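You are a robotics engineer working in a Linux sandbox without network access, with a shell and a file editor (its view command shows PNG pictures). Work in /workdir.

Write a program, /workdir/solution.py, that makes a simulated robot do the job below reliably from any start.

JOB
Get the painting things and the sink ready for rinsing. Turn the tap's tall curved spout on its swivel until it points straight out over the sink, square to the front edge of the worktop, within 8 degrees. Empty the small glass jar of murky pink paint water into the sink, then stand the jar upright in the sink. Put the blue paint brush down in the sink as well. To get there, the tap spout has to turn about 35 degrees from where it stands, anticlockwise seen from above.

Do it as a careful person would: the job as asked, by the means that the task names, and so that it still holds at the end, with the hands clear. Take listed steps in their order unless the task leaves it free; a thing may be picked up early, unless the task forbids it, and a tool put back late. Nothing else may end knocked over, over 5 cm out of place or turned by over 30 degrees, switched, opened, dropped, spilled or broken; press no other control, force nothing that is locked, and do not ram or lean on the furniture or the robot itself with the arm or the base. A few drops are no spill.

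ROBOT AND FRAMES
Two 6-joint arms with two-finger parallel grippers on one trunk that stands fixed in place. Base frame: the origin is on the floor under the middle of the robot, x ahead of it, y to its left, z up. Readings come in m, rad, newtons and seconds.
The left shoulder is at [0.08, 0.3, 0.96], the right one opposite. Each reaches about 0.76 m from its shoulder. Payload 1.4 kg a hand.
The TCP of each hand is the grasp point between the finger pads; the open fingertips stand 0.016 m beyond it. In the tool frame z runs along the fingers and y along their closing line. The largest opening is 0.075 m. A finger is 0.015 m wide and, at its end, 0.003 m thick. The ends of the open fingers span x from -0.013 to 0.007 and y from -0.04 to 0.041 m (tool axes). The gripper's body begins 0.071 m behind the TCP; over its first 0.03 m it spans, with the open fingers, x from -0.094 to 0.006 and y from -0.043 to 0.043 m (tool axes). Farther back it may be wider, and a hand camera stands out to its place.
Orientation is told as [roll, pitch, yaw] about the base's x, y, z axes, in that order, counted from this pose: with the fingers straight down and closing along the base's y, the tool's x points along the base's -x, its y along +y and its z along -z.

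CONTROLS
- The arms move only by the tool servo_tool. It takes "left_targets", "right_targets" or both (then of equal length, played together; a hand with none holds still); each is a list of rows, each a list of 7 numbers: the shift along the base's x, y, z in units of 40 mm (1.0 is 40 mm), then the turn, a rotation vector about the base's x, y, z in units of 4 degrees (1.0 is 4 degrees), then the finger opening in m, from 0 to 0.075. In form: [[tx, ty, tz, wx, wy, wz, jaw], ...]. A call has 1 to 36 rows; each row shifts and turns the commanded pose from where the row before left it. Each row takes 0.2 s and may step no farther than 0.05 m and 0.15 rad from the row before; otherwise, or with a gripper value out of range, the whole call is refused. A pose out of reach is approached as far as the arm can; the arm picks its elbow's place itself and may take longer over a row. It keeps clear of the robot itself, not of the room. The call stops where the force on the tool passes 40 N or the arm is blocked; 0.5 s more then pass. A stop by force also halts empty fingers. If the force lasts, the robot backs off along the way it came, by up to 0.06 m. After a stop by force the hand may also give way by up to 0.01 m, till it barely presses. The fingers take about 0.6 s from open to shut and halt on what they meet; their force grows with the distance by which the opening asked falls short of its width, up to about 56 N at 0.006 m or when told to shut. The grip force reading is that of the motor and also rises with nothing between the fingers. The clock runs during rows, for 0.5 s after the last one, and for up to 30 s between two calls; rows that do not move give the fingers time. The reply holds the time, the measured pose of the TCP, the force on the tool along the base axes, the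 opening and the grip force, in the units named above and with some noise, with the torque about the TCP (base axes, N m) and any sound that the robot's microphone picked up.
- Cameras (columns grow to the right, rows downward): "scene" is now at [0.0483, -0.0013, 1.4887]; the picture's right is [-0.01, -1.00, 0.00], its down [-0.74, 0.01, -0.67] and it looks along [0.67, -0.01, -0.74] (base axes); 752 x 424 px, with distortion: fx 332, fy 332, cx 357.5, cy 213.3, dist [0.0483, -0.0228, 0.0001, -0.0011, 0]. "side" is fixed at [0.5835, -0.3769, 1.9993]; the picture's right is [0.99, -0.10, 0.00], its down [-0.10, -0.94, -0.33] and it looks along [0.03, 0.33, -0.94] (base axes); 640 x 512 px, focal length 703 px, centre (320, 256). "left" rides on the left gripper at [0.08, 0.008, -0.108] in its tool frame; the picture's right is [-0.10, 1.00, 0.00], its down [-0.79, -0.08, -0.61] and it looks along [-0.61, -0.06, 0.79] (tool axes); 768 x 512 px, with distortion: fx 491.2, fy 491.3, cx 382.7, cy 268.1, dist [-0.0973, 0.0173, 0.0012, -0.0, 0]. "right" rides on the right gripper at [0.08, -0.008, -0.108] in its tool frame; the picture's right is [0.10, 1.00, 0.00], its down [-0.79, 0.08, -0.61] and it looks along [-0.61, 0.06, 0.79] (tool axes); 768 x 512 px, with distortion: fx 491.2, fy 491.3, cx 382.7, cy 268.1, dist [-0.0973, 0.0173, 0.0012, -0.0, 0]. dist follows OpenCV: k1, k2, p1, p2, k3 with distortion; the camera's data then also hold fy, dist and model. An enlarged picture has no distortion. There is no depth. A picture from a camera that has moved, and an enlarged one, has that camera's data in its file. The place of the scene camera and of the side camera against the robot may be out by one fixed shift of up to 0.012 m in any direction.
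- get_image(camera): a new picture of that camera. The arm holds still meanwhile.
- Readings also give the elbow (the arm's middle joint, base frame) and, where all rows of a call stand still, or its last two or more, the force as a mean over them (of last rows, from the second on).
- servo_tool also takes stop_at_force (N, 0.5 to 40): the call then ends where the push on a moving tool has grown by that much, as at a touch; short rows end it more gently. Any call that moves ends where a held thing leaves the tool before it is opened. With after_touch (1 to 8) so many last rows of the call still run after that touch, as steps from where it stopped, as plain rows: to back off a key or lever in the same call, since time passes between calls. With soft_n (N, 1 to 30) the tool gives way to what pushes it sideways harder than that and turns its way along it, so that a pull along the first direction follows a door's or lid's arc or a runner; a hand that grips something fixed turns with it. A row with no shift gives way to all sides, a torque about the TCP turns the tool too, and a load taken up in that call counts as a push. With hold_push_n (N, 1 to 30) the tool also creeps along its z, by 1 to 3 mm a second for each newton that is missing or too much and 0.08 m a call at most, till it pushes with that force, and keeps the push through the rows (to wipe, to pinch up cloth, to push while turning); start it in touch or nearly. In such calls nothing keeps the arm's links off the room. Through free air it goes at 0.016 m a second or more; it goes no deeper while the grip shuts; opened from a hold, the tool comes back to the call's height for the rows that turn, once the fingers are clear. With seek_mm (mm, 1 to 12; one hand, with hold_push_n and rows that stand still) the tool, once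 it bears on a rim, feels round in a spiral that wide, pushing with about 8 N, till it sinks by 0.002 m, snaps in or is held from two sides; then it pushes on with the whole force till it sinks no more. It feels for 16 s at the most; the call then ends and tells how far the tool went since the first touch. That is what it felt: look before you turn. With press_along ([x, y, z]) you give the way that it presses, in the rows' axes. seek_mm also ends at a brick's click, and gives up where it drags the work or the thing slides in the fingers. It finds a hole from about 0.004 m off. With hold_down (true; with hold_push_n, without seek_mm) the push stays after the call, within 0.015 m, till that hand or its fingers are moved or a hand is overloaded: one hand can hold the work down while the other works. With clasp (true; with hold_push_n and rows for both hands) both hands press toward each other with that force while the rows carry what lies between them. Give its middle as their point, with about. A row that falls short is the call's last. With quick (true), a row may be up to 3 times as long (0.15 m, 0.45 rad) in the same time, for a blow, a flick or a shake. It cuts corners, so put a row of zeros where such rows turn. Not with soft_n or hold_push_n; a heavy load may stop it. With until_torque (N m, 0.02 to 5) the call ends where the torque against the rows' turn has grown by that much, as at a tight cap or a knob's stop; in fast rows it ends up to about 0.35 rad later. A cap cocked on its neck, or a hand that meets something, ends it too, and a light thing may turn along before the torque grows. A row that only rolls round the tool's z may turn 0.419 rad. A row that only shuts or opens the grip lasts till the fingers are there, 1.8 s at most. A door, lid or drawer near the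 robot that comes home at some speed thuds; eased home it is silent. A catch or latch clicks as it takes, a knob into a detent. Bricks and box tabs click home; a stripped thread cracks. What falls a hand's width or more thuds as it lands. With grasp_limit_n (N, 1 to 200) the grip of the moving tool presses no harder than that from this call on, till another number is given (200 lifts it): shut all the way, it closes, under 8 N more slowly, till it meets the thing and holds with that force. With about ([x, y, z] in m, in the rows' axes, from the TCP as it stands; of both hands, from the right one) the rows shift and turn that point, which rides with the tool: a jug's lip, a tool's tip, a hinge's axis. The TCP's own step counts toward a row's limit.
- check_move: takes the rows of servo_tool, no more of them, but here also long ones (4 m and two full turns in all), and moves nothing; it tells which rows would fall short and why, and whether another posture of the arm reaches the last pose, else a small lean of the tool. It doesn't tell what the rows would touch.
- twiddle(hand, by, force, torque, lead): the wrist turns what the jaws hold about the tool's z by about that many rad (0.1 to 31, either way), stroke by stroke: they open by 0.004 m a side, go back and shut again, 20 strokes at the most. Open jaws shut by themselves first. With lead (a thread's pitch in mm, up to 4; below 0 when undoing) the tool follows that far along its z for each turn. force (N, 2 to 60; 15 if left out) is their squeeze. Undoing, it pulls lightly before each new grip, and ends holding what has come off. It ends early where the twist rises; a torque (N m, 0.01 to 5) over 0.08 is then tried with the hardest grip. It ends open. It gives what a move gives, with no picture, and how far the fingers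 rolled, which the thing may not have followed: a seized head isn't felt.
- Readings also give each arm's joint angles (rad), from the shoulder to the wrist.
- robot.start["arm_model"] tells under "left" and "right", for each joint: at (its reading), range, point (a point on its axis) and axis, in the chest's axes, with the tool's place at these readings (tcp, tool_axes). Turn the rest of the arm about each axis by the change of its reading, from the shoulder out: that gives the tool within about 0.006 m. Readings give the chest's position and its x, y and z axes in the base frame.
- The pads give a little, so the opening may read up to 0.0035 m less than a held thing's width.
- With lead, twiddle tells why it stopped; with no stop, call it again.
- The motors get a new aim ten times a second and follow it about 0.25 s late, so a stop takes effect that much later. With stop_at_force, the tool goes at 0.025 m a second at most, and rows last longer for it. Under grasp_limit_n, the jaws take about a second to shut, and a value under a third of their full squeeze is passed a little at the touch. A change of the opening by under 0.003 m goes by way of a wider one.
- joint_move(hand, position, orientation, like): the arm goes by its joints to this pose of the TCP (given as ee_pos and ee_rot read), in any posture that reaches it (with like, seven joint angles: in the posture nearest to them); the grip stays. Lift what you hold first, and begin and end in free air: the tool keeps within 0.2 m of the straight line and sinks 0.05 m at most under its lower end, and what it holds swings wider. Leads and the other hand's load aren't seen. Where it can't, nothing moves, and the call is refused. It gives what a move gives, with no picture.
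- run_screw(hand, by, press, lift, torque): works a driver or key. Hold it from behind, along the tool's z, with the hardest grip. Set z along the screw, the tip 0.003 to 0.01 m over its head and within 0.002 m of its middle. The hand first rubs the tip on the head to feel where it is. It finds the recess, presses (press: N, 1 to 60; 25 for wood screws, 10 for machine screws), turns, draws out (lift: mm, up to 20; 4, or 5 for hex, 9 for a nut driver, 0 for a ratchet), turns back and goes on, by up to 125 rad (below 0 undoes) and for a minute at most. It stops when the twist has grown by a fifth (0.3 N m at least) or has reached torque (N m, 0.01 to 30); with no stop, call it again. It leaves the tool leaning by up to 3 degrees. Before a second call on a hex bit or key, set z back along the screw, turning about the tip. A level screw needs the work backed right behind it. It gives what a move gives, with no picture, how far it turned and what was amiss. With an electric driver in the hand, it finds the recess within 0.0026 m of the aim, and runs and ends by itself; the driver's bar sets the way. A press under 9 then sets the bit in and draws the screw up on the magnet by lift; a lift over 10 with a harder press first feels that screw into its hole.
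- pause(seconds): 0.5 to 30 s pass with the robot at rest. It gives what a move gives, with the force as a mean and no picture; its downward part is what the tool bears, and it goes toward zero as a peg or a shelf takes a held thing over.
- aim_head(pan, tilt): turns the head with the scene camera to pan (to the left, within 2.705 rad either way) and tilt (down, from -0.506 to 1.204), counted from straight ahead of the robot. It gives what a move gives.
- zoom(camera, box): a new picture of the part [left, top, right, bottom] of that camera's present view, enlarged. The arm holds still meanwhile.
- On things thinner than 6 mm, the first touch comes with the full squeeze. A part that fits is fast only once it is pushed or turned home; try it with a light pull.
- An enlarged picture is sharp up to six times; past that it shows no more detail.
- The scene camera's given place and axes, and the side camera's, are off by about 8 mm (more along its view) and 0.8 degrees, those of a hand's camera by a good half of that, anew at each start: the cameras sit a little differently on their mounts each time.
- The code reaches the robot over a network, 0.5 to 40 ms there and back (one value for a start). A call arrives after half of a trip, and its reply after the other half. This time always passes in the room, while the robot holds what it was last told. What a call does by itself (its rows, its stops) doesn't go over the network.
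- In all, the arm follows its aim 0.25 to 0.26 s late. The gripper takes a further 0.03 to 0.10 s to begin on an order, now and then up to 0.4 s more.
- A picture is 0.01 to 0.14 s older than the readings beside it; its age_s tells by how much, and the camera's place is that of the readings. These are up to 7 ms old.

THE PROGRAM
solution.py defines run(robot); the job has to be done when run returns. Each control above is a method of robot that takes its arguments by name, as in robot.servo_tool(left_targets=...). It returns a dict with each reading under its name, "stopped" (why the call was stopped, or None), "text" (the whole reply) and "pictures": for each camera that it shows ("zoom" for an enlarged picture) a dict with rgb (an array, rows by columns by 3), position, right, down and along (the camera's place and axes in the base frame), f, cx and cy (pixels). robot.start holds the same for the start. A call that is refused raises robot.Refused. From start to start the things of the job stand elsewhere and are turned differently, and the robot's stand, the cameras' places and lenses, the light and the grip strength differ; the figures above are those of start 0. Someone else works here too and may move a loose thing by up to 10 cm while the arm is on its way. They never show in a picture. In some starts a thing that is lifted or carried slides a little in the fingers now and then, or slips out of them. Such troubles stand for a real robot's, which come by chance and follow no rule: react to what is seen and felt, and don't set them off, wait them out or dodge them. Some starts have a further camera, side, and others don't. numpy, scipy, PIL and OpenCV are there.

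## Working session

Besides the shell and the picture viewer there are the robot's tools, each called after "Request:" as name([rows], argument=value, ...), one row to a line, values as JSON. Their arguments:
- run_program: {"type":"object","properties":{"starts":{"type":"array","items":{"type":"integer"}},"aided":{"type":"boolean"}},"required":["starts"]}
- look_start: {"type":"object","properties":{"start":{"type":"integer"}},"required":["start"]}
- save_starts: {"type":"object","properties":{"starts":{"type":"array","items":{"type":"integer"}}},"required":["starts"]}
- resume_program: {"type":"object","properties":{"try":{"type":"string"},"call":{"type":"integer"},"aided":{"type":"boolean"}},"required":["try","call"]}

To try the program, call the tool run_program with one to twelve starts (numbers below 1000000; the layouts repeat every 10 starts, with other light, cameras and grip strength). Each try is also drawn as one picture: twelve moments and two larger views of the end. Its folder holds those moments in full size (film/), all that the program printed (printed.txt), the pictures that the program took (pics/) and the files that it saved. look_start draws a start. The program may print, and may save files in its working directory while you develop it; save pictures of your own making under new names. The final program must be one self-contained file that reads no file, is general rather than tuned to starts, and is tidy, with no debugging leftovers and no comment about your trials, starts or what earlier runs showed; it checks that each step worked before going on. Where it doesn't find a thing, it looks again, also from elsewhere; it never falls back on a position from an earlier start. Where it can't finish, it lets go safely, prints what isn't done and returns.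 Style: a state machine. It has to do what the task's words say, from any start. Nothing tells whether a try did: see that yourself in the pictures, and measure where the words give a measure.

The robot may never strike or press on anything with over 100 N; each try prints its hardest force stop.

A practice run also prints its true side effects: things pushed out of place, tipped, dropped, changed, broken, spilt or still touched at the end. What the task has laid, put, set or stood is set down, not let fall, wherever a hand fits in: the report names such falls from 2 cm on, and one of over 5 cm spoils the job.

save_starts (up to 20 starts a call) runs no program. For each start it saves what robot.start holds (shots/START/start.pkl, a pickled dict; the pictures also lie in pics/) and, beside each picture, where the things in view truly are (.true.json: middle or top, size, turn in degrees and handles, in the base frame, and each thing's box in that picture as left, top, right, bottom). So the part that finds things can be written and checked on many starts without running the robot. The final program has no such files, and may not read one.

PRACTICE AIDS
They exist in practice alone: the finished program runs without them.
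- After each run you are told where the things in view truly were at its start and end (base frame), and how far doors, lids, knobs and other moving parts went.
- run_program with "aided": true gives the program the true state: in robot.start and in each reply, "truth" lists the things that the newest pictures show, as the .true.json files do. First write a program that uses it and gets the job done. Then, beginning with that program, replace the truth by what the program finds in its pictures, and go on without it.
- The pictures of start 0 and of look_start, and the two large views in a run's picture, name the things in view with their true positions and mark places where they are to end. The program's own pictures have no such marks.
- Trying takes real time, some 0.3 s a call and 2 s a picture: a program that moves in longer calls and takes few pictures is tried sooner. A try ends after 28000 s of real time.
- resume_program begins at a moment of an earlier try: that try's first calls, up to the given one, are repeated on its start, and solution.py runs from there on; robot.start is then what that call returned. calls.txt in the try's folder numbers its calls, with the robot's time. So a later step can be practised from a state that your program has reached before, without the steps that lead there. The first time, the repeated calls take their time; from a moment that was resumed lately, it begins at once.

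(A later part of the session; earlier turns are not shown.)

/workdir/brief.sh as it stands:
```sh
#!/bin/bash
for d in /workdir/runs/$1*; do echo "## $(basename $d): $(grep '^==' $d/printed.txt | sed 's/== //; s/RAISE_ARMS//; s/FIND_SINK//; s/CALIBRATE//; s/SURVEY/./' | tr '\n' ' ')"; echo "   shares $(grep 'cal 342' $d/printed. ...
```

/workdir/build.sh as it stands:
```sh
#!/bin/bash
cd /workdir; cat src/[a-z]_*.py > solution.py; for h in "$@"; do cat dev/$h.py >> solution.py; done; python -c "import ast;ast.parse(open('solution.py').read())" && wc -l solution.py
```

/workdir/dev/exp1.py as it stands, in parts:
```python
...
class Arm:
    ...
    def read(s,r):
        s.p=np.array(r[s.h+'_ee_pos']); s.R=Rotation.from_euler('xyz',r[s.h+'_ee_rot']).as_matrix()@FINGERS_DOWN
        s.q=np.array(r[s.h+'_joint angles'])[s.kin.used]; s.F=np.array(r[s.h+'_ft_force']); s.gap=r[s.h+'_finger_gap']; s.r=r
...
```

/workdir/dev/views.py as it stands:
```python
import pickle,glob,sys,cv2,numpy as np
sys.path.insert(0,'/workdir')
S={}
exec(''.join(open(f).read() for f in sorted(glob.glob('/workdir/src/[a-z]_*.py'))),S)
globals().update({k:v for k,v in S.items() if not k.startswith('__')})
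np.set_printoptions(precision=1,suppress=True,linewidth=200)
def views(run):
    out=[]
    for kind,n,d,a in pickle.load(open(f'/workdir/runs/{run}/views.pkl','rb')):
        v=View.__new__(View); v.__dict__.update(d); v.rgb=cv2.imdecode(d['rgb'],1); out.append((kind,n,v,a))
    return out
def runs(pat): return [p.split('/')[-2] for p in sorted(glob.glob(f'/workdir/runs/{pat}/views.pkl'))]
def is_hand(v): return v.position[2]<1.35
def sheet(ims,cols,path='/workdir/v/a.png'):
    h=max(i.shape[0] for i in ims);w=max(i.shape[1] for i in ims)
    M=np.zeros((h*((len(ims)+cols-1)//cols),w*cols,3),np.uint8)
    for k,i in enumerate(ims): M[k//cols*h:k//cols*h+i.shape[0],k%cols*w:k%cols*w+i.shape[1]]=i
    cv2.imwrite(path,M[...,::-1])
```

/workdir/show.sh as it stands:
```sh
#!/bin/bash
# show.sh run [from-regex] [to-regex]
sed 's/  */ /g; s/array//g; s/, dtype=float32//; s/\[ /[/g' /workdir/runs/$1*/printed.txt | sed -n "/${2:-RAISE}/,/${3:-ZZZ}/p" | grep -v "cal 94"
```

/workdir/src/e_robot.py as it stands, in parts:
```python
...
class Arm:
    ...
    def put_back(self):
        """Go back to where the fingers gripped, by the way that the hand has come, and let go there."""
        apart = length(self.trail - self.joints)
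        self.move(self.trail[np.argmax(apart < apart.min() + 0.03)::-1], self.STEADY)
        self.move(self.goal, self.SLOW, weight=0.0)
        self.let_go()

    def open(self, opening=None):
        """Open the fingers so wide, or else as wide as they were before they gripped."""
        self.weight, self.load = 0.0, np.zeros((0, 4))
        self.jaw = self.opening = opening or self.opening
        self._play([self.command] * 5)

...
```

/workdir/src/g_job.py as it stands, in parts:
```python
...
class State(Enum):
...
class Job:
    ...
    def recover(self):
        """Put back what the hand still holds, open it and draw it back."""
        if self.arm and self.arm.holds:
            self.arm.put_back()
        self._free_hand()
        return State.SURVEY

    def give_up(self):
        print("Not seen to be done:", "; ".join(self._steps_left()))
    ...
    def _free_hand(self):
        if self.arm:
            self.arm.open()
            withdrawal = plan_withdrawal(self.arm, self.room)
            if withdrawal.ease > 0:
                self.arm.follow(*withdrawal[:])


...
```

View /workdir/v/a.png

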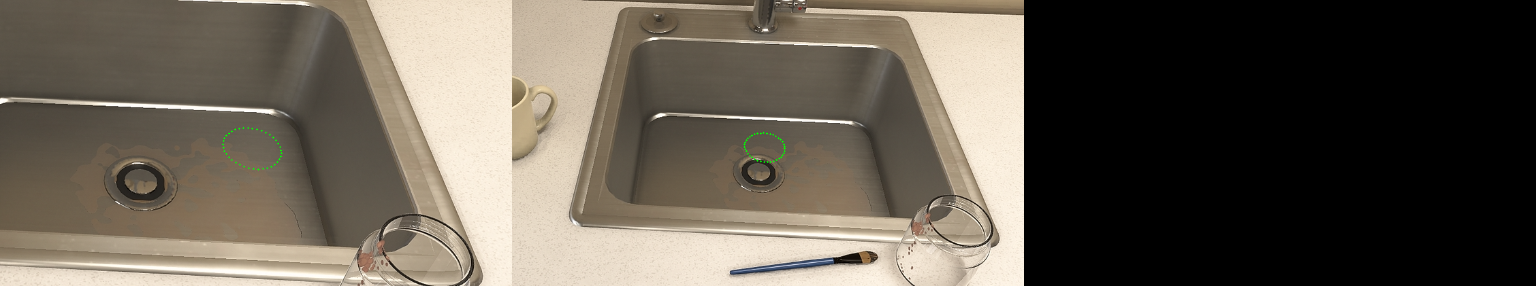

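```bash
cd /workdir; ls runs/023_start64 runs/023_start64/film; bash show.sh 023_start64 | grep -n -B12 -A8 "thud" | cut -c1-170; bash show.sh 023_start64 | grep -B8 -A14 "left the tool" | cut -c1-170
```

```text
runs/023_start64:
calls.txt
film
film.png
pics
printed.txt
solution.py
views.pkl

runs/023_start64/film:
00_0s.png
01_26s.png
02_67s.png
03_103s.png
04_150s.png
05_213s.png
06_258s.png
07_341s.png
08_454s.png
09_563s.png
10_638s.png
11_692s.png
222-STAND_JAR: TEST down
223-== RECOVER
224- #187 t527 l at [-33.2 94.3 1086.9] miss [130.7 8.5 96.3] qlag [-3 16 -16 -14 -6 -5] +-+--- F [-6 2 -5] gap 8.1 58.7 
225- #188 t535 l at [96. 63.7 1127.2] miss [259.9 -22.1 136.6] qlag [-5 22 -32 -24 -7 -7] +-+--- F [0 0 0] gap 8.1 59.3 
226- #189 t543 l at [62.5 75.4 1113.5] miss [226.4 -10.4 123. ] qlag [1 -20 -23 0 6 -3] +-+--- F [18 -4 -6] gap 8.1 58.7 
227- #190 t550 l at [82.1 70.1 1088.3] miss [246. -15.6 97.7] qlag [4 -17 -21 -6 0 4] +-+--- F [17 -5 0] gap 8.1 58.3 
228- #191 t558 l at [-113.1 117.6 1069. ] miss [50.8 31.8 78.4] qlag [4 -11 -12 -2 -1 -1] +-+--- F [9 -4 4] gap 7.7 58.9 
229- #192 t563 l at [-154.1 84.8 1002.9] miss [9.8 -1. 12.3] qlag [3 -1 29 15 -4 -1] +-+--- F [8 -2 4] gap 7.7 58.6 
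230- #193 t565 l at [-155.1 84.8 1002.7] miss [8.8 -1. 12.1] qlag [3 7 12 30 -3 -2] ++++++ F [1 0 2] gap 7.7 59.4 
231- #194 t567 l at [-154.4 85.3 1003.2] miss [0.7 0.5 0.6] qlag [0 1 0 2 0 2] ----++ F [-1 1 0] gap 7.7 59.1 
232- #195 t569 l at [-152.9 85.1 1004.3] miss [2.1 0.3 1.6] qlag [1 1 0 9 0 2] ----++ F [0 0 1] gap 35.5 0.0 
233- #196 t570 l at [-153. 85.1 1004.3] miss [2. 0.3 1.6] qlag [1 1 -1 10 0 2] ----++ F [0 -1 0] gap 35.5 0.1 
234: #197 t573 l at [-181.8 79.5 1092.5] miss [1. 1.7 -6.9] qlag [4 -4 -15 4 3 12] ++-+++ F [-2 2 -3] gap 35.5 0.1 {'heard': 'thud'}
235-== SURVEY
236- #198 t580 l at [-504.5 442. 1097. ] miss [1.9 2.8 0.9] qlag [10 -9 4 8 16 20] --++++ F [0 1 2] gap 35.5 0.0 
237- #199 t582 l at [-504.3 441.8 1096.9] miss [2.1 2.7 0.8] qlag [5 -9 3 8 9 15] --++++ F [0 1 2] gap 74.6 0.2 
238- #201 spout -1.5
239- #202 rim (([-129.3, 78.6, 835. ]), ([-39.3, 55.3, 0. ]), ([50.1]))
240- #202 brush (([-150.3, 373.2, 910. ]), 19)
241-== PICK_BRUSH
242- choose take the brush left 0.97 -1.46 lean 24 bank 0
 #131 t355 l at [-211.8 98.8 1058.3] miss [-0.7 1.5 1.1] qlag [3 6 -6 2 4 4] ++--++ F [-4 3 -3] gap 35.6 0.0 
 #132 rim (([-221.1, 109.2, 1008.8]), ([0.4, -0.8, 0.8]), ([97.6]))
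 #133 t359 l at [-212.5 90.7 1035. ] miss [0.8 0.1 -3.5] qlag [4 -9 3 -3 10 1] +-+-++ F [4 -2 2] gap 35.6 0.0 
 #134 t363 l at [-209.5 77.7 996.1] miss [0.5 -0.4 5.6] qlag [2 7 8 -4 7 5] +++-++ F [1 0 2] gap 35.6 0.1 
 #135 t364 l at [-209.7 77.3 992.3] miss [0.3 -0.8 1.8] qlag [1 10 2 4 9 4] +++-++ F [0 0 2] gap 35.6 0.1 
 #136 t366 l at [-209.4 77.9 989.9] miss [0.5 -0.1 -0.7] qlag [1 4 3 0 2 -3] +++-++ F [-1 2 0] gap 11.6 58.7 
 #137 water True
 #138 t369 l at [-207.4 75.5 1019.7] miss [2.6 -2.6 -0.9] qlag [0 -6 1 13 2 -6] +--+++ F [1 -2 -5] gap 11.6 59.4 
 #139 t374 l at [-216.3 66.7 1046.7] miss [15.6 -19.1 6.9] qlag [-73 149 -218 301 -293 -469] -+-+-- F [5 -2 4] gap 0.0 45.4 stopped in row 24 (left hand): the held thing 
PICK_JAR: stopped in row 24 (left hand): the held thing left the tool; the commanded pose is now the measured one
== RECOVER
 #140 t376 l at [-216.8 66.4 1043.2] miss [-0.5 -0.3 -3.5] qlag [-1 -1 -9 6 0 0] -+-+-- F [2 0 1] gap 35.9 0.1 
 #141 t379 l at [-211.8 92.6 1136.6] miss [-1.4 -0.6 -2.7] qlag [-4 12 -28 16 -7 -3] -+-+-- F [-4 1 -4] gap 35.9 0.0 
== SURVEY
 #142 t385 l at [-505.1 441.2 1095.6] miss [1.3 2. -0.4] qlag [8 -4 -2 9 9 8] --+++- F [0 0 2] gap 35.9 0.1 
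 #143 t387 l at [-505.1 441.2 1095.5] miss [1.3 2. -0.5] qlag [5 -3 -3 9 6 4] --+++- F [0 0 2] gap 75.2 0.0 
 #145 spout -1.5
 #146 rim (([-204.5, 78.8, 1008. ]), ([4. , -0.4, 0. ]), ([89.3]))
 #146 brush (([-150.3, 373.2, 910. ]), 18)
== PICK_JAR
 choose take the jar left 1.19 -8.97 lean 27 bank -15
 #147 t395 l at [-505.8 440.3 1094.7] miss [0.6 1.1 -1.3] qlag [4 1 -8 9 5 5] --+++- F [-1 1 2] gap 36.0 0.0 
 #148 t401 l at [-196.4 69. 1056.8] miss [-2.2 2.7 -0.4] qlag [5 19 -33 11 8 3] ++--++ F [-3 2 -2] gap 36.0 0.2 
 #149 rim (([-202.9, 77.9, 1007.6]), ([1.6, -0.9, -0.4]), ([90.7]))
```

```bash
cd /workdir; bash show.sh 023_start71 | grep -B8 -A24 "left the tool" | cut -c1-170; ls runs/023_start71 runs/023_start71/film
```

```text
 #103 t259 r at [-450.3 -140.1 1095.1] miss [0.4 -1.7 0.1] qlag [15 6 -7 13 15 14] --++-+ F [1 0 0] gap 36.0 0.0 
 #104 t264 r at [-248.3 13. 1057.2] miss [-1.3 0.1 2.9] qlag [1 10 0 -1 4 -2] +++-+- F [-2 -1 -1] gap 36.0 0.0 
 #105 rim (([-256.6, 29.7, 1008.6]), ([-1.5, 2.6, 3.6]), ([93.6]))
 #106 t268 r at [-251.4 9.8 1038.6] miss [0.8 -0.2 0.1] qlag [1 -11 12 -10 0 -1] --+--- F [3 0 2] gap 36.0 0.0 
 #107 t272 r at [-250.3 -2. 991.3] miss [0.7 0.8 0.8] qlag [-5 -6 8 -6 -6 -4] --+--- F [2 2 2] gap 36.0 0.0 
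 #108 t273 r at [-251. -2.7 990.4] miss [0. 0.1 -0.1] qlag [-4 0 -1 1 -6 1] --+--- F [1 1 2] gap 9.8 56.8 
 #109 water True
 #110 t276 r at [-251.7 -3.4 1017.3] miss [-0.7 -0.6 -3.2] qlag [0 -2 -8 3 0 7] ---++- F [-1 1 -5] gap 9.8 57.1 
 #111 t281 r at [-125.4 -83.2 1093.6] miss [-14.4 14.3 6. ] qlag [-43 161 -223 171 -75 -101] -+-+-- F [1 -1 1] gap 0.0 43.7 stopped in row 24 (right hand): the held thing
PICK_JAR: stopped in row 24 (right hand): the held thing left the tool; the commanded pose is now the measured one
== RECOVER
 #112 t283 r at [-125.4 -83.1 1093.5] miss [0. 0.1 -0.1] qlag [0 0 0 0 0 0] -+-+-- F [0 -1 0] gap 36.2 0.0 
 #113 t287 r at [-145.6 -58.1 1191.2] miss [-1.2 0.5 2.6] qlag [0 11 -8 6 1 5] ++-+++ F [-4 0 -5] gap 36.2 0.0 
== SURVEY
 #114 t293 r at [-449.5 -139.2 1099. ] miss [1.2 -0.7 4.1] qlag [-8 0 11 2 -4 6] --++-+ F [1 1 2] gap 36.2 0.1 
 #115 t294 r at [-449.4 -139.1 1098.8] miss [1.2 -0.7 3.9] qlag [-6 0 9 3 -1 7] --++-+ F [0 0 2] gap 75.2 0.0 
 #117 spout -1.0
 #118 rim None
 #119 rim None
 #119 brush (([-175.2, 286.1, 910. ]), -3)
== SEARCH
 #122 cal 342 share 0.97 [-617.6 287.4 -5.4 14.6 -9.4 10.6] moved [32.4 287.4 -5.4]
 #124 rim None
 #125 rim None
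 #128 cal 342 share 0.93 [-627.8 279. -5.8 -0.5 -14.3 9.3] moved [22.2 279. -5.8]
 #130 rim None
 #131 rim None
 #132 t312 l at [-287.3 488. 1180.3] miss [-0.2 0.9 0.4] qlag [0 5 -5 6 -5 -8] ++-+-- F [0 1 0] gap 75.0 0.0 
 #133 rim None
 #133 rim None
 #134 t319 l at [-209.9 301. 1173.6] miss [-0.5 2.2 1.3] qlag [1 9 -3 -2 -10 6] ++---+ F [-4 1 -2] gap 75.0 0.1 
 #135 rim None
 #136 t322 l at [-284.6 451.8 1153.6] miss [3.6 -0.4 0.2] qlag [-5 -7 8 9 -12 0] --++-+ F [3 0 2] gap 75.0 0.0 
 #138 t331 l at [-244.2 360.9 1186.3] miss [0.7 -0.7 1.1] qlag [4 -10 22 -10 11 -3] ++-++- F [1 -1 3] gap 75.0 0.1 
runs/023_start71:
calls.txt
film
film.png
pics
printed.txt
solution.py
views.pkl

runs/023_start71/film:
00_0s.png
01_25s.png
02_64s.png
03_98s.png
04_138s.png
05_184s.png
06_227s.png
07_298s.png
08_359s.png
09_375s.png
10_404s.png
11_451s.png
```

```bash
cd /workdir; python - <<'E'
p='src/g_job.py'; s=open(p).read()
s=s.replace("""            self.arm.put_back()
        self._free_hand()
        return State.SURVEY
""","""            self.arm.put_back()
            self.room.jar = self.jar
        self._free_hand()
        return State.SURVEY
""")
open(p,'w').write(s)
E
bash build.sh hooks
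```

```text
1506 solution.py
```

Request:
run_program(starts=[80,81,82,83,84,85,86,87,88,89,90,91])

```text
start 80: the program ran to its end; ended at 312 s after 112 calls; force stops 0; side effects: none; picture: runs/024_start80/film.png
truly, at the start (base frame, m): tap spout middle [0.848, -0.155, 1.182], turned to -35.0 degrees (shut 0.0, open 60.0); rinse jar middle [0.409, -0.11, 0.958], turned 170.0 degrees; sink bowl middle [0.679, -0.2, 0.752], turned -90.0 degrees; sink bowl inside top [0.677, -0.2, 0.74], turned -90.0 degrees; blue wash brush middle [0.404, 0.121, 0.914], turned -69.0 degrees; mug middle [0.6, 0.391, 0.957], turned -60.0 degrees; cupboard door middle [0.411, 0.528, 0.515], turned to 0.0 degrees (shut 0.0, open 94.0)
truly, at the end (base frame, m): tap spout middle [0.834, -0.2, 1.182], turned to 0.1 degrees (shut 0.0, open 60.0); rinse jar middle [0.607, -0.338, 0.788], turned 66.0 degrees; sink bowl middle [0.679, -0.2, 0.752], turned -90.0 degrees; sink bowl inside top [0.677, -0.2, 0.74], turned -90.0 degrees; blue wash brush middle [0.691, -0.12, 0.744], turned -120.0 degrees
truly, parts that move: tap spout turns from 0 (shut) to 60 (open) degrees: -35 at the start, -35 to 0.1 on the way, 0.1 at the end; cupboard door turns from 0 (shut) to 94 (open) degrees: 0 at the start, 0 to 0 on the way, 0 at the end; tap lever turns from 0 (shut) to 40 (open) degrees: 0 at the start, 0 to 0 on the way, 0 at the end; right sink cupboard door turns from 0 (shut) to 94 (open) degrees: 0 at the start, 0 to 0 on the way, 0 at the end; left sink cupboard door turns from 0 (shut) to 94 (open) degrees: 0 at the start, 0 to 0 on the way, 0 at the end

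start 81: the program ran to its end; ended at 315 s after 118 calls; force stops 0; side effects: none; picture: runs/024_start81/film.png
truly, at the start (base frame, m): tap spout middle [0.798, -0.255, 1.182], turned to -35.0 degrees (shut 0.0, open 60.0); rinse jar middle [0.352, -0.273, 0.958], turned -169.0 degrees; sink bowl middle [0.629, -0.3, 0.752], turned -90.0 degrees; sink bowl inside top [0.627, -0.3, 0.74], turned -90.0 degrees; blue wash brush middle [0.451, -0.015, 0.914], turned -3.0 degrees; mug middle [0.55, 0.288, 0.957], turned -60.0 degrees; tap lever middle [0.862, -0.36, 0.982], turned to 0.0 degrees (shut 0.0, open 40.0); plug middle [0.856, -0.11, 0.926], turned -90.0 degrees; water jug middle [0.65, 0.438, 1.015], turned -90.0 degrees
truly, at the end (base frame, m): tap spout middle [0.784, -0.298, 1.182], turned to -1.4 degrees (shut 0.0, open 60.0); rinse jar middle [0.636, -0.418, 0.788], turned 148.0 degrees; sink bowl middle [0.629, -0.3, 0.752], turned -90.0 degrees; sink bowl inside top [0.627, -0.3, 0.74], turned -90.0 degrees; blue wash brush middle [0.666, -0.212, 0.744], turned 30.0 degrees; mug middle [0.55, 0.288, 0.957], turned -60.0 degrees
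truly, parts that move: tap spout turns from 0 (shut) to 60 (open) degrees: -35 at the start, -35 to -1.4 on the way, -1.4 at the end; tap lever turns from 0 (shut) to 40 (open) degrees: 0 at the start, 0 to 0 on the way, 0 at the end

start 82: the program ran to its end; ended at 398 s after 154 calls; force stops 0; side effects: none; picture: runs/024_start82/film.png
truly, at the start (base frame, m): tap spout middle [0.848, -0.055, 1.182], turned to -35.0 degrees (shut 0.0, open 60.0); rinse jar middle [0.41, -0.279, 0.958], turned -82.0 degrees; sink bowl middle [0.679, -0.1, 0.752], turned -90.0 degrees; sink bowl inside top [0.677, -0.1, 0.74], turned -90.0 degrees; blue wash brush middle [0.413, -0.124, 0.914], turned -79.0 degrees; mug middle [0.6, 0.261, 0.957], turned -60.0 degrees; water jug middle [0.7, 0.411, 1.015], turned -90.0 degrees
truly, at the end (base frame, m): tap spout middle [0.834, -0.095, 1.182], turned to -4.0 degrees (shut 0.0, open 60.0); rinse jar middle [0.593, -0.11, 0.788], turned -18.0 degrees; sink bowl middle [0.679, -0.1, 0.752], turned -90.0 degrees; sink bowl inside top [0.677, -0.1, 0.74], turned -90.0 degrees; blue wash brush middle [0.672, -0.184, 0.744], turned -107.0 degrees
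truly, parts that move: tap spout turns from 0 (shut) to 60 (open) degrees: -35 at the start, -35 to -4 on the way, -4 at the end; tap lever turns from 0 (shut) to 40 (open) degrees: 0 at the start, 0 to 0 on the way, 0 at the end; right sink cupboard door turns from 0 (shut) to 94 (open) degrees: 0 at the start, 0 to 0 on the way, 0 at the end

start 83: the program ran to its end; ended at 300 s after 110 calls; force stops 0; side effects: none; picture: runs/024_start83/film.png
truly, at the start (base frame, m): tap spout middle [0.848, -0.255, 1.182], turned to -35.0 degrees (shut 0.0, open 60.0); rinse jar middle [0.41, -0.103, 0.958], turned 41.0 degrees; sink bowl middle [0.679, -0.3, 0.752], turned -90.0 degrees; sink bowl inside top [0.677, -0.3, 0.74], turned -90.0 degrees; blue wash brush middle [0.551, 0.075, 0.914], turned 57.0 degrees; mug middle [0.6, 0.404, 0.957], turned -60.0 degrees; cupboard door middle [0.411, 0.428, 0.515], turned to 0.0 degrees (shut 0.0, open 94.0)
truly, at the end (base frame, m): tap spout middle [0.834, -0.3, 1.182], turned to -0.4 degrees (shut 0.0, open 60.0); rinse jar middle [0.588, -0.44, 0.788], turned -37.0 degrees; sink bowl middle [0.679, -0.3, 0.752], turned -90.0 degrees; sink bowl inside top [0.677, -0.3, 0.74], turned -90.0 degrees; blue wash brush middle [0.715, -0.218, 0.744], turned 30.0 degrees
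truly, parts that move: tap spout turns from 0 (shut) to 60 (open) degrees: -35 at the start, -35 to -0.4 on the way, -0.4 at the end; cupboard door turns from 0 (shut) to 94 (open) degrees: 0 at the start, 0 to 0 on the way, 0 at the end; tap lever turns from 0 (shut) to 40 (open) degrees: 0 at the start, 0 to 0 on the way, 0 at the end; right sink cupboard door turns from 0 (shut) to 94 (open) degrees: 0 at the start, 0 to 0 on the way, 0 at the end; left sink cupboard door turns from 0 (shut) to 94 (open) degrees: 0 at the start, 0 to 0 on the way, 0 at the end

start 84: the program ran to its end; ended at 323 s after 115 calls; force stops 0; side effects: none; picture: runs/024_start84/film.png
truly, at the start (base frame, m): tap spout middle [0.848, 0.045, 1.182], turned to -35.0 degrees (shut 0.0, open 60.0); rinse jar middle [0.401, 0.133, 0.958], turned 176.0 degrees; sink bowl middle [0.679, 0.0, 0.752], turned -90.0 degrees; sink bowl inside top [0.677, 0.0, 0.74], turned -90.0 degrees; blue wash brush middle [0.526, 0.372, 0.914], turned 18.0 degrees
truly, at the end (base frame, m): tap spout middle [0.834, 0.003, 1.182], turned to -2.1 degrees (shut 0.0, open 60.0); rinse jar middle [0.583, 0.031, 0.788], turned 143.0 degrees; sink bowl middle [0.679, 0.0, 0.752], turned -90.0 degrees; sink bowl inside top [0.677, 0.0, 0.74], turned -90.0 degrees; blue wash brush middle [0.72, 0.084, 0.744], turned -30.0 degrees
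truly, parts that move: tap spout turns from 0 (shut) to 60 (open) degrees: -35 at the start, -35 to -2.1 on the way, -2.1 at the end; tap lever turns from 0 (shut) to 40 (open) degrees: 0 at the start, 0 to 0 on the way, 0 at the end; left sink cupboard door turns from 0 (shut) to 94 (open) degrees: 0 at the start, 0 to 0 on the way, 0 at the end

start 85: the program ran to its end; ended at 415 s after 153 calls; force stops 0; side effects: none; picture: runs/024_start85/film.png
truly, at the start (base frame, m): tap spout middle [0.848, -0.055, 1.182], turned to -35.0 degrees (shut 0.0, open 60.0); rinse jar middle [0.406, -0.089, 0.958], turned 104.0 degrees; sink bowl middle [0.679, -0.1, 0.752], turned -90.0 degrees; sink bowl inside top [0.677, -0.1, 0.74], turned -90.0 degrees; blue wash brush middle [0.436, 0.225, 0.914], turned 179.0 degrees; mug middle [0.6, 0.519, 0.957], turned -60.0 degrees
truly, at the end (base frame, m): tap spout middle [0.834, -0.1, 1.182], turned to -0.3 degrees (shut 0.0, open 60.0); rinse jar middle [0.59, -0.238, 0.788], turned 14.0 degrees; sink bowl middle [0.679, -0.1, 0.752], turned -90.0 degrees; sink bowl inside top [0.677, -0.1, 0.74], turned -90.0 degrees; blue wash brush middle [0.667, -0.039, 0.744], turned 105.0 degrees; mug middle [0.6, 0.519, 0.957], turned -60.0 degrees
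truly, parts that move: tap spout turns from 0 (shut) to 60 (open) degrees: -35 at the start, -35 to -0.3 on the way, -0.3 at the end; tap lever turns from 0 (shut) to 40 (open) degrees: 0 at the start, 0 to 0 on the way, 0 at the end; right sink cupboard door turns from 0 (shut) to 94 (open) degrees: 0 at the start, 0 to 0 on the way, 0 at the end; left sink cupboard door turns from 0 (shut) to 94 (open) degrees: 0 at the start, 0 to 0 on the way, 0 at the end

start 86: the program ran to its end; ended at 355 s after 132 calls; force stops 0; side effects: none; picture: runs/024_start86/film.png
truly, at the start (base frame, m): tap spout middle [0.798, -0.205, 1.182], turned to -35.0 degrees (shut 0.0, open 60.0); rinse jar middle [0.35, -0.218, 0.958], turned 95.0 degrees; sink bowl middle [0.629, -0.25, 0.752], turned -90.0 degrees; sink bowl inside top [0.627, -0.25, 0.74], turned -90.0 degrees; blue wash brush middle [0.371, 0.052, 0.914], turned 108.0 degrees; mug middle [0.55, 0.369, 0.957], turned -60.0 degrees; tap lever middle [0.862, -0.31, 0.982], turned to 0.0 degrees (shut 0.0, open 40.0); water jug middle [0.65, 0.519, 1.015], turned -90.0 degrees; plug middle [0.856, -0.06, 0.926], turned -90.0 degrees
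truly, at the end (base frame, m): tap spout middle [0.784, -0.253, 1.182], turned to 2.4 degrees (shut 0.0, open 60.0); rinse jar middle [0.659, -0.39, 0.788], turned 68.0 degrees; sink bowl middle [0.629, -0.25, 0.752], turned -90.0 degrees; sink bowl inside top [0.627, -0.25, 0.74], turned -90.0 degrees; blue wash brush middle [0.667, -0.162, 0.744], turned 30.0 degrees; mug middle [0.55, 0.369, 0.957], turned -60.0 degrees
truly, parts that move: tap spout turns from 0 (shut) to 60 (open) degrees: -35 at the start, -35 to 2.4 on the way, 2.4 at the end; tap lever turns from 0 (shut) to 40 (open) degrees: 0 at the start, 0 to 0 on the way, 0 at the end; top drawer slides from 0 (shut) to 475 (open) mm: 0 at the start, 0 to 0 on the way, 0 at the end

start 87: the program ran to its end; ended at 307 s after 112 calls; force stops 0; side effects: none; picture: runs/024_start87/film.png
truly, at the start (base frame, m): tap spout middle [0.848, 0.045, 1.182], turned to -35.0 degrees (shut 0.0, open 60.0); rinse jar middle [0.404, -0.12, 0.958], turned 33.0 degrees; sink bowl middle [0.679, 0.0, 0.752], turned -90.0 degrees; sink bowl inside top [0.677, 0.0, 0.74], turned -90.0 degrees; blue wash brush middle [0.401, 0.04, 0.914], turned -74.0 degrees; mug middle [0.6, 0.41, 0.957], turned -60.0 degrees
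truly, at the end (base frame, m): tap spout middle [0.834, 0.002, 1.182], turned to -1.7 degrees (shut 0.0, open 60.0); rinse jar middle [0.591, -0.029, 0.788], turned 79.0 degrees; sink bowl middle [0.679, 0.0, 0.752], turned -90.0 degrees; sink bowl inside top [0.677, 0.0, 0.74], turned -90.0 degrees; blue wash brush middle [0.722, 0.077, 0.744], turned -30.0 degrees; mug middle [0.6, 0.41, 0.957], turned -60.0 degrees
truly, parts that move: tap spout turns from 0 (shut) to 60 (open) degrees: -35 at the start, -35 to -1.7 on the way, -1.7 at the end; tap lever turns from 0 (shut) to 40 (open) degrees: 0 at the start, 0 to 0 on the way, 0 at the end; bucket handle turns from 93 (shut) to -93 (open) degrees: 93 at the start, 93 to 93 on the way, 93 at the end; left sink cupboard door turns from 0 (shut) to 94 (open) degrees: 0 at the start, 0 to 0 on the way, 0 at the end

start 88: the program ran to its end; ended at 347 s after 128 calls; force stops 0; side effects: none; picture: runs/024_start88/film.png
truly, at the start (base frame, m): tap spout middle [0.848, -0.055, 1.182], turned to -35.0 degrees (shut 0.0, open 60.0); rinse jar middle [0.409, -0.195, 0.958], turned 16.0 degrees; sink bowl middle [0.679, -0.1, 0.752], turned -90.0 degrees; sink bowl inside top [0.677, -0.1, 0.74], turned -90.0 degrees; blue wash brush middle [0.43, 0.015, 0.914], turned -90.0 degrees; mug middle [0.6, 0.395, 0.957], turned -60.0 degrees
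truly, at the end (base frame, m): tap spout middle [0.834, -0.098, 1.182], turned to -1.7 degrees (shut 0.0, open 60.0); rinse jar middle [0.636, -0.233, 0.788], turned -33.0 degrees; sink bowl middle [0.679, -0.1, 0.752], turned -90.0 degrees; sink bowl inside top [0.677, -0.1, 0.74], turned -90.0 degrees; blue wash brush middle [0.62, -0.041, 0.744], turned -105.0 degrees; mug middle [0.6, 0.395, 0.957], turned -60.0 degrees
truly, parts that move: tap spout turns from 0 (shut) to 60 (open) degrees: -35 at the start, -35 to -1.7 on the way, -1.7 at the end; tap lever turns from 0 (shut) to 40 (open) degrees: 0 at the start, 0 to 0 on the way, 0 at the end; left sink cupboard door turns from 0 (shut) to 94 (open) degrees: 0 at the start, 0 to 0 on the way, 0 at the end

start 89: the program ran to its end; ended at 294 s after 107 calls; force stops 0; side effects: none; picture: runs/024_start89/film.png
truly, at the start (base frame, m): tap spout middle [0.798, -0.205, 1.182], turned to -35.0 degrees (shut 0.0, open 60.0); rinse jar middle [0.355, -0.263, 0.958], turned -91.0 degrees; sink bowl middle [0.629, -0.25, 0.752], turned -90.0 degrees; sink bowl inside top [0.627, -0.25, 0.74], turned -90.0 degrees; blue wash brush middle [0.38, -0.117, 0.914], turned -90.0 degrees; mug middle [0.55, 0.262, 0.957], turned -60.0 degrees; tap lever middle [0.862, -0.31, 0.982], turned to 0.0 degrees (shut 0.0, open 40.0); water jug middle [0.65, 0.413, 1.015], turned -90.0 degrees; plug middle [0.856, -0.06, 0.926], turned -90.0 degrees
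truly, at the end (base frame, m): tap spout middle [0.784, -0.247, 1.182], turned to -2.1 degrees (shut 0.0, open 60.0); rinse jar middle [0.658, -0.389, 0.788], turned -117.0 degrees; sink bowl middle [0.629, -0.25, 0.752], turned -90.0 degrees; sink bowl inside top [0.627, -0.25, 0.74], turned -90.0 degrees; blue wash brush middle [0.615, -0.193, 0.744], turned -105.0 degrees; mug middle [0.55, 0.262, 0.957], turned -60.0 degrees
truly, parts that move: tap spout turns from 0 (shut) to 60 (open) degrees: -35 at the start, -35.1 to -2.1 on the way, -2.1 at the end; tap lever turns from 0 (shut) to 40 (open) degrees: 0 at the start, 0 to 0 on the way, 0 at the end; left sink cupboard door turns from 0 (shut) to 94 (open) degrees: 0 at the start, 0 to 0 on the way, 0 at the end

start 90: the program ran to its end; ended at 305 s after 109 calls; force stops 0; side effects: none; picture: runs/024_start90/film.png
truly, at the start (base frame, m): tap spout middle [0.848, -0.155, 1.182], turned to -35.0 degrees (shut 0.0, open 60.0); rinse jar middle [0.409, -0.11, 0.958], turned 170.0 degrees; sink bowl middle [0.679, -0.2, 0.752], turned -90.0 degrees; sink bowl inside top [0.677, -0.2, 0.74], turned -90.0 degrees; blue wash brush middle [0.404, 0.121, 0.914], turned -69.0 degrees; mug middle [0.6, 0.391, 0.957], turned -60.0 degrees; cupboard door middle [0.411, 0.528, 0.515], turned to 0.0 degrees (shut 0.0, open 94.0)
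truly, at the end (base frame, m): tap spout middle [0.834, -0.198, 1.182], turned to -1.3 degrees (shut 0.0, open 60.0); rinse jar middle [0.59, -0.341, 0.788], turned 62.0 degrees; sink bowl middle [0.679, -0.2, 0.752], turned -90.0 degrees; sink bowl inside top [0.677, -0.2, 0.74], turned -90.0 degrees; blue wash brush middle [0.695, -0.116, 0.744], turned -120.0 degrees
truly, parts that move: tap spout turns from 0 (shut) to 60 (open) degrees: -35 at the start, -35 to -1.3 on the way, -1.3 at the end; cupboard door turns from 0 (shut) to 94 (open) degrees: 0 at the start, 0 to 0 on the way, 0 at the end; tap lever turns from 0 (shut) to 40 (open) degrees: 0 at the start, 0 to 0 on the way, 0 at the end; right sink cupboard door turns from 0 (shut) to 94 (open) degrees: 0 at the start, 0 to 0 on the way, 0 at the end; left sink cupboard door turns from 0 (shut) to 94 (open) degrees: 0 at the start, 0 to 0 on the way, 0 at the end

start 91: the program ran to its end; ended at 293 s after 108 calls; force stops 0; side effects: none; picture: runs/024_start91/film.png
truly, at the start (base frame, m): tap spout middle [0.798, -0.255, 1.182], turned to -35.0 degrees (shut 0.0, open 60.0); rinse jar middle [0.352, -0.273, 0.958], turned -169.0 degrees; sink bowl middle [0.629, -0.3, 0.752], turned -90.0 degrees; sink bowl inside top [0.627, -0.3, 0.74], turned -90.0 degrees; blue wash brush middle [0.451, -0.015, 0.914], turned -3.0 degrees; mug middle [0.55, 0.288, 0.957], turned -60.0 degrees; tap lever middle [0.862, -0.36, 0.982], turned to 0.0 degrees (shut 0.0, open 40.0); plug middle [0.856, -0.11, 0.926], turned -90.0 degrees; water jug middle [0.65, 0.438, 1.015], turned -90.0 degrees
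truly, at the end (base frame, m): tap spout middle [0.784, -0.298, 1.182], turned to -1.4 degrees (shut 0.0, open 60.0); rinse jar middle [0.654, -0.415, 0.788], turned -177.0 degrees; sink bowl middle [0.629, -0.3, 0.752], turned -90.0 degrees; sink bowl inside top [0.627, -0.3, 0.74], turned -90.0 degrees; blue wash brush middle [0.616, -0.216, 0.744], turned 73.0 degrees; mug middle [0.55, 0.288, 0.957], turned -60.0 degrees
truly, parts that move: tap spout turns from 0 (shut) to 60 (open) degrees: -35 at the start, -35 to -1.4 on the way, -1.4 at the end; tap lever turns from 0 (shut) to 40 (open) degrees: 0 at the start, 0 to 0 on the way, 0 at the end; left sink cupboard door turns from 0 (shut) to 94 (open) degrees: 0 at the start, 0 to 0 on the way, 0 at the end
```

```bash
cd /workdir; bash brief.sh 024; cat dev/t52.py; cd dev; OMP_NUM_THREADS=1 python t52.py '024*'
```

```text
## 024_start80:   .  .  . TURN_SPOUT . PICK_JAR EMPTY_JAR STAND_JAR . PICK_BRUSH LAY_BRUSH . 
   shares 0.94 0.94 0.93 0.83 0.78 0.86 0.87 0.94 0.89 0.77 
## 024_start81:   .  .  . TURN_SPOUT . PICK_JAR EMPTY_JAR STAND_JAR . PICK_BRUSH RECOVER . PICK_BRUSH LAY_BRUSH . 
   shares 0.90 0.92 0.87 0.90 0.75 0.85 0.93 0.79 0.92 0.88 
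PICK_BRUSH: the brush is not where it was
## 024_start82:   .  .  . TURN_SPOUT . PICK_JAR RECOVER . PICK_JAR RECOVER . PICK_JAR EMPTY_JAR STAND_JAR . PICK_BRUSH LAY_BRUSH . 
   shares 0.94 0.96 0.88 0.84 0.93 0.99 0.90 0.81 0.93 0.81 
PICK_JAR: the jar slides in the fingers
PICK_JAR: the hand has lost what it held
## 024_start83:   .  .  . TURN_SPOUT . PICK_JAR EMPTY_JAR STAND_JAR . PICK_BRUSH LAY_BRUSH . 
   shares 0.97 0.95 0.86 0.84 0.78 0.90 0.84 0.94 0.74 0.88 
## 024_start84:   .  .  . TURN_SPOUT . PICK_JAR EMPTY_JAR STAND_JAR . PICK_BRUSH LAY_BRUSH . 
   shares 0.95 0.97 0.80 0.83 0.80 0.89 0.88 0.95 0.80 0.92 
## 024_start85:   .  .  . TURN_SPOUT . TURN_SPOUT . PICK_JAR EMPTY_JAR STAND_JAR . PICK_BRUSH LAY_BRUSH . PICK_BRUSH LAY_BRUSH . 
   shares 0.97 0.97 0.82 0.76 0.87 0.91 0.87 0.84 0.77 0.86 
## 024_start86:   .  .  . TURN_SPOUT . PICK_JAR EMPTY_JAR STAND_JAR . PICK_BRUSH RECOVER . PICK_BRUSH LAY_BRUSH . PICK_BRUSH RECOVER . 
   shares 0.91 0.91 0.86 0.90 0.75 0.88 0.88 0.79 0.76 0.80 
PICK_BRUSH: the brush is not where it was
PICK_BRUSH: the brush is not where it was
## 024_start87:   .  .  . TURN_SPOUT . PICK_JAR EMPTY_JAR STAND_JAR . PICK_BRUSH LAY_BRUSH . 
   shares 0.96 0.97 0.78 0.82 0.94 0.82 0.76 0.97 0.86 0.78 
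## 024_start88:   .  .  . TURN_SPOUT . TURN_SPOUT . PICK_JAR EMPTY_JAR STAND_JAR . PICK_BRUSH LAY_BRUSH . 
   shares 0.98 0.97 0.87 0.83 0.93 0.88 0.80 0.83 0.85 0.85 
## 024_start89:   .  .  . TURN_SPOUT . PICK_JAR EMPTY_JAR STAND_JAR . PICK_BRUSH LAY_BRUSH . 
   shares 0.91 0.91 0.93 0.92 0.78 0.89 0.95 0.79 0.89 0.86 
## 024_start90:   .  .  . TURN_SPOUT . PICK_JAR EMPTY_JAR STAND_JAR . PICK_BRUSH LAY_BRUSH . 
   shares 0.95 0.95 0.91 0.82 0.85 0.84 0.84 0.92 0.86 0.94 
## 024_start91:   .  .  . TURN_SPOUT . PICK_JAR EMPTY_JAR STAND_JAR . PICK_BRUSH LAY_BRUSH . 
   shares 0.91 0.93 0.87 0.94 0.76 0.86 0.89 0.81 0.84 0.89 
from views import *
import sys
ims=[]
for r in sum([runs(p) for p in sys.argv[1:]],[]):
    V=views(r)
    rims=[(v,a) for k,n,v,a in V if k=='fit_rim' and not is_hand(v)]
    v,a=rims[-1]; rim=fit_rim(v,a[0],a[1])
    if rim is None or rim[2]>0.9: continue
    c=v.project(rim-0.05*UP); s=v.scale(rim)*0.075
    im=cv2.resize(cv2.getRectSubPix(v.rgb,(int(2*s),int(2*s)),tuple(map(float,c))),(130,130))
    v,a=[(v,a) for k,n,v,a in V if k=='shows_water'][-1]
    im=np.hstack([im,cv2.resize(v.rgb,(195,130),interpolation=cv2.INTER_AREA)])
    cv2.putText(im,r[-2:],(2,14),0,0.5,(255,255,0),1); ims.append(im)
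sheet(ims,4)
```

View /workdir/v/a.png

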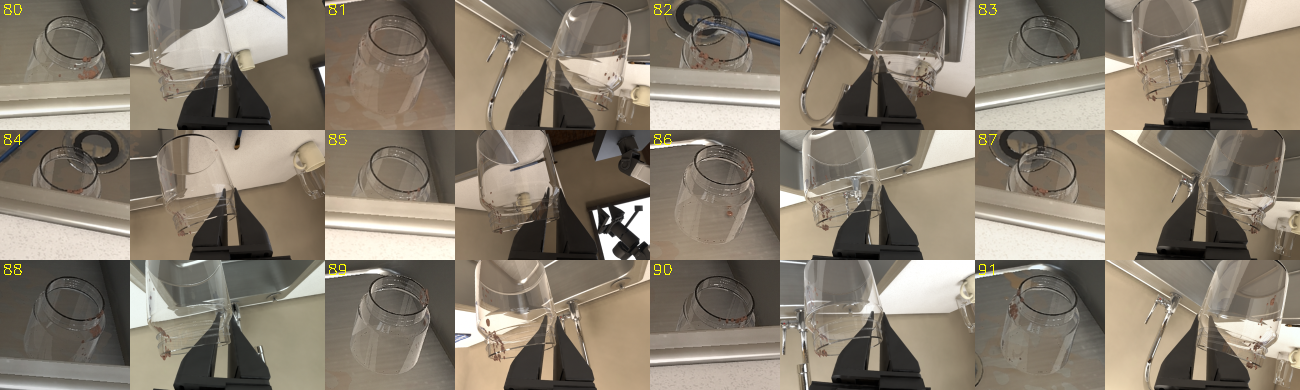

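```bash
cd /workdir; bash show.sh 024_start86 PICK_BRUSH | cut -c1-150 | sed 's/qlag \[[^]]*\] [-+0]* //'
```

```text
== PICK_BRUSH
 choose take the brush right 2.71 -0.26 lean 34 bank 0
 #87 t250 r at [-442. -182.3 1087.1] miss [1.2 0.8 0.1] F [1 0 0] gap 27.5 0.1 
 #88 t258 r at [-253.9 291.7 1008.8] miss [0.2 -2.4 2.1] F [-4 -5 -2] gap 27.5 0.0 
 #89 t260 r at [-253. 293.4 940.4] miss [1.1 -0.7 -6.2] F [-2 -1 -2] gap 27.5 0.0 
 #90 fitb None
PICK_BRUSH: the brush is not where it was
== RECOVER
 #91 t262 r at [-252.9 293.4 940.6] miss [1.2 -0.7 -6. ] F [3 2 0] gap 27.5 0.1 
 #92 t265 r at [-231.1 229.4 1012.2] miss [-0. 0.9 -1.3] F [-3 -1 -3] gap 27.5 0.0 
== SURVEY
 #93 t272 r at [-440.3 -182.4 1090.1] miss [3. 0.7 3.2] F [0 0 2] gap 27.5 0.0 
 #94 t274 r at [-441.3 -182.9 1089.8] miss [1.9 0.2 2.8] F [-1 -1 2] gap 75.2 0.0 
 #96 spout 2.5
 #97 rim (([30.9, -139.6, 835. ]), ([-0. , -0.3, 0. ]), ([94.7]))
 #97 brush (([-275.9, 322.9, 910. ]), 108)
== PICK_BRUSH
 choose take the brush right 2.71 -0.26 lean 34 bank 0
 #98 t278 r at [-441.2 -182.7 1089.5] miss [2.1 0.4 2.5] F [1 0 1] gap 28.4 0.1 
 #99 t285 r at [-269.4 315.2 1014.7] miss [4.4 -1.4 8.1] F [0 0 2] gap 28.4 0.0 
 #100 t288 r at [-271. 315.9 942.5] miss [2.8 -0.7 -4.1] F [4 3 1] gap 28.4 0.1 
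 #101 fitb [-0.9 -0.3 0. ]
 #102 t290 r at [-271.5 316.1 929.1] miss [3.3 -0.1 2.5] F [5 4 4] gap 28.4 0.0 
 #103 t292 r at [-271.8 316.1 929.2] miss [3. -0.2 2.5] F [4 2 3] gap 28.3 0.0 
 #104 t293 r at [-272. 316.3 929.1] miss [2.8 0. 2.5] F [5 3 4] gap 28.3 0.0 
 #105 t295 r at [-274.3 317.6 928.9] miss [0.5 1.3 2.2] F [0 -1 1] gap 28.2 0.0 
 #106 t296 r at [-274.6 317.4 928.5] miss [0.1 1.2 1.9] F [-1 -2 2] gap 28.4 0.1 
 #107 fitb [-0. -0. 0.]
 #108 t298 r at [-276.1 316.6 928.2] miss [-1.4 0.4 1.5] F [0 -1 3] gap 6.6 52.2 
 #109 t302 r at [-273.6 315.5 970. ] miss [1.2 -0.7 3.3] F [-6 -5 -3] gap 6.6 52.2 
== LAY_BRUSH
 #110 t308 r at [28.5 82.9 832.8] miss [-0.7 2.2 6.1] F [-6 1 0] gap 6.6 52.0 
 #111 t312 r at [31.9 83.4 766. ] miss [2.7 2.7 9.4] F [0 -1 2] gap 6.6 51.7 
 #112 t314 r at [31.8 83.3 765.8] miss [2.6 2.6 9.2] F [0 0 2] gap 6.6 52.1 
 #113 t315 r at [30.2 82. 759. ] miss [1. 1.4 2.4] F [-2 1 2] gap 6.6 51.8 
 #114 t317 r at [30.2 83.4 760.8] miss [-0. 1.4 1.7] F [-5 -1 1] gap 6.6 52.1 
 #115 t318 r at [30.6 83.4 761.1] miss [0.4 1.4 2.1] F [-6 -2 0] gap 17.8 0.0 
 #116 t322 r at [26.1 81.9 804. ] miss [-3.1 1.2 -12.7] F [0 0 -2] gap 17.8 0.2 
== SURVEY
 #117 t329 r at [-440.6 -183.9 1088.1] miss [2.7 -0.8 1.2] F [2 0 2] gap 17.8 0.1 
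 #118 t331 r at [-441.3 -183.4 1087.3] miss [1.9 -0.3 0.4] F [0 0 1] gap 74.9 0.1 
 #120 spout 2.5
 #121 rim (([30.9, -139.6, 835. ]), ([-0., -0., 0.]), ([94.9]))
 #121 brush (([-304.1, -441.9, 910. ]), -64)
== PICK_BRUSH
 choose take the brush right 3.42 -0.17 lean 24 bank 0
 #122 t335 r at [-441.5 -182.6 1086.9] miss [1.8 0.5 -0. ] F [1 0 2] gap 27.6 0.0 
 #123 t340 r at [-309. -435.5 1008.6] miss [-2.8 2. 1.6] F [-2 2 -1] gap 27.6 0.1 
 #124 t343 r at [-307.5 -436.7 941.9] miss [-1.3 0.8 -5.2] F [2 -4 2] gap 27.6 0.0 
 #125 fitb None
PICK_BRUSH: the brush is not where it was
== RECOVER
 #126 t344 r at [-307.6 -436.6 941.9] miss [-1.3 0.9 -5.2] F [2 -6 2] gap 27.6 0.0 
 #127 t347 r at [-317.1 -415.9 1033.4] miss [-0.4 -0.1 -5.8] F [-2 1 -2] gap 27.6 0.1 
== SURVEY
 #128 t353 r at [-441.6 -181.6 1089.1] miss [1.6 1.5 2.1] F [0 -2 2] gap 27.6 0.0 
 #129 t355 r at [-442.6 -181.1 1088.1] miss [0.7 2. 1.1] F [1 1 2] gap 75.0 0.1 
 #131 spout 2.5
 #132 rim (([30.9, -139.6, 835. ]), ([-0., -0., 0.]), ([94.7]))
 #132 brush (([39.1, 86.7, 740. ]), 29)
 
```

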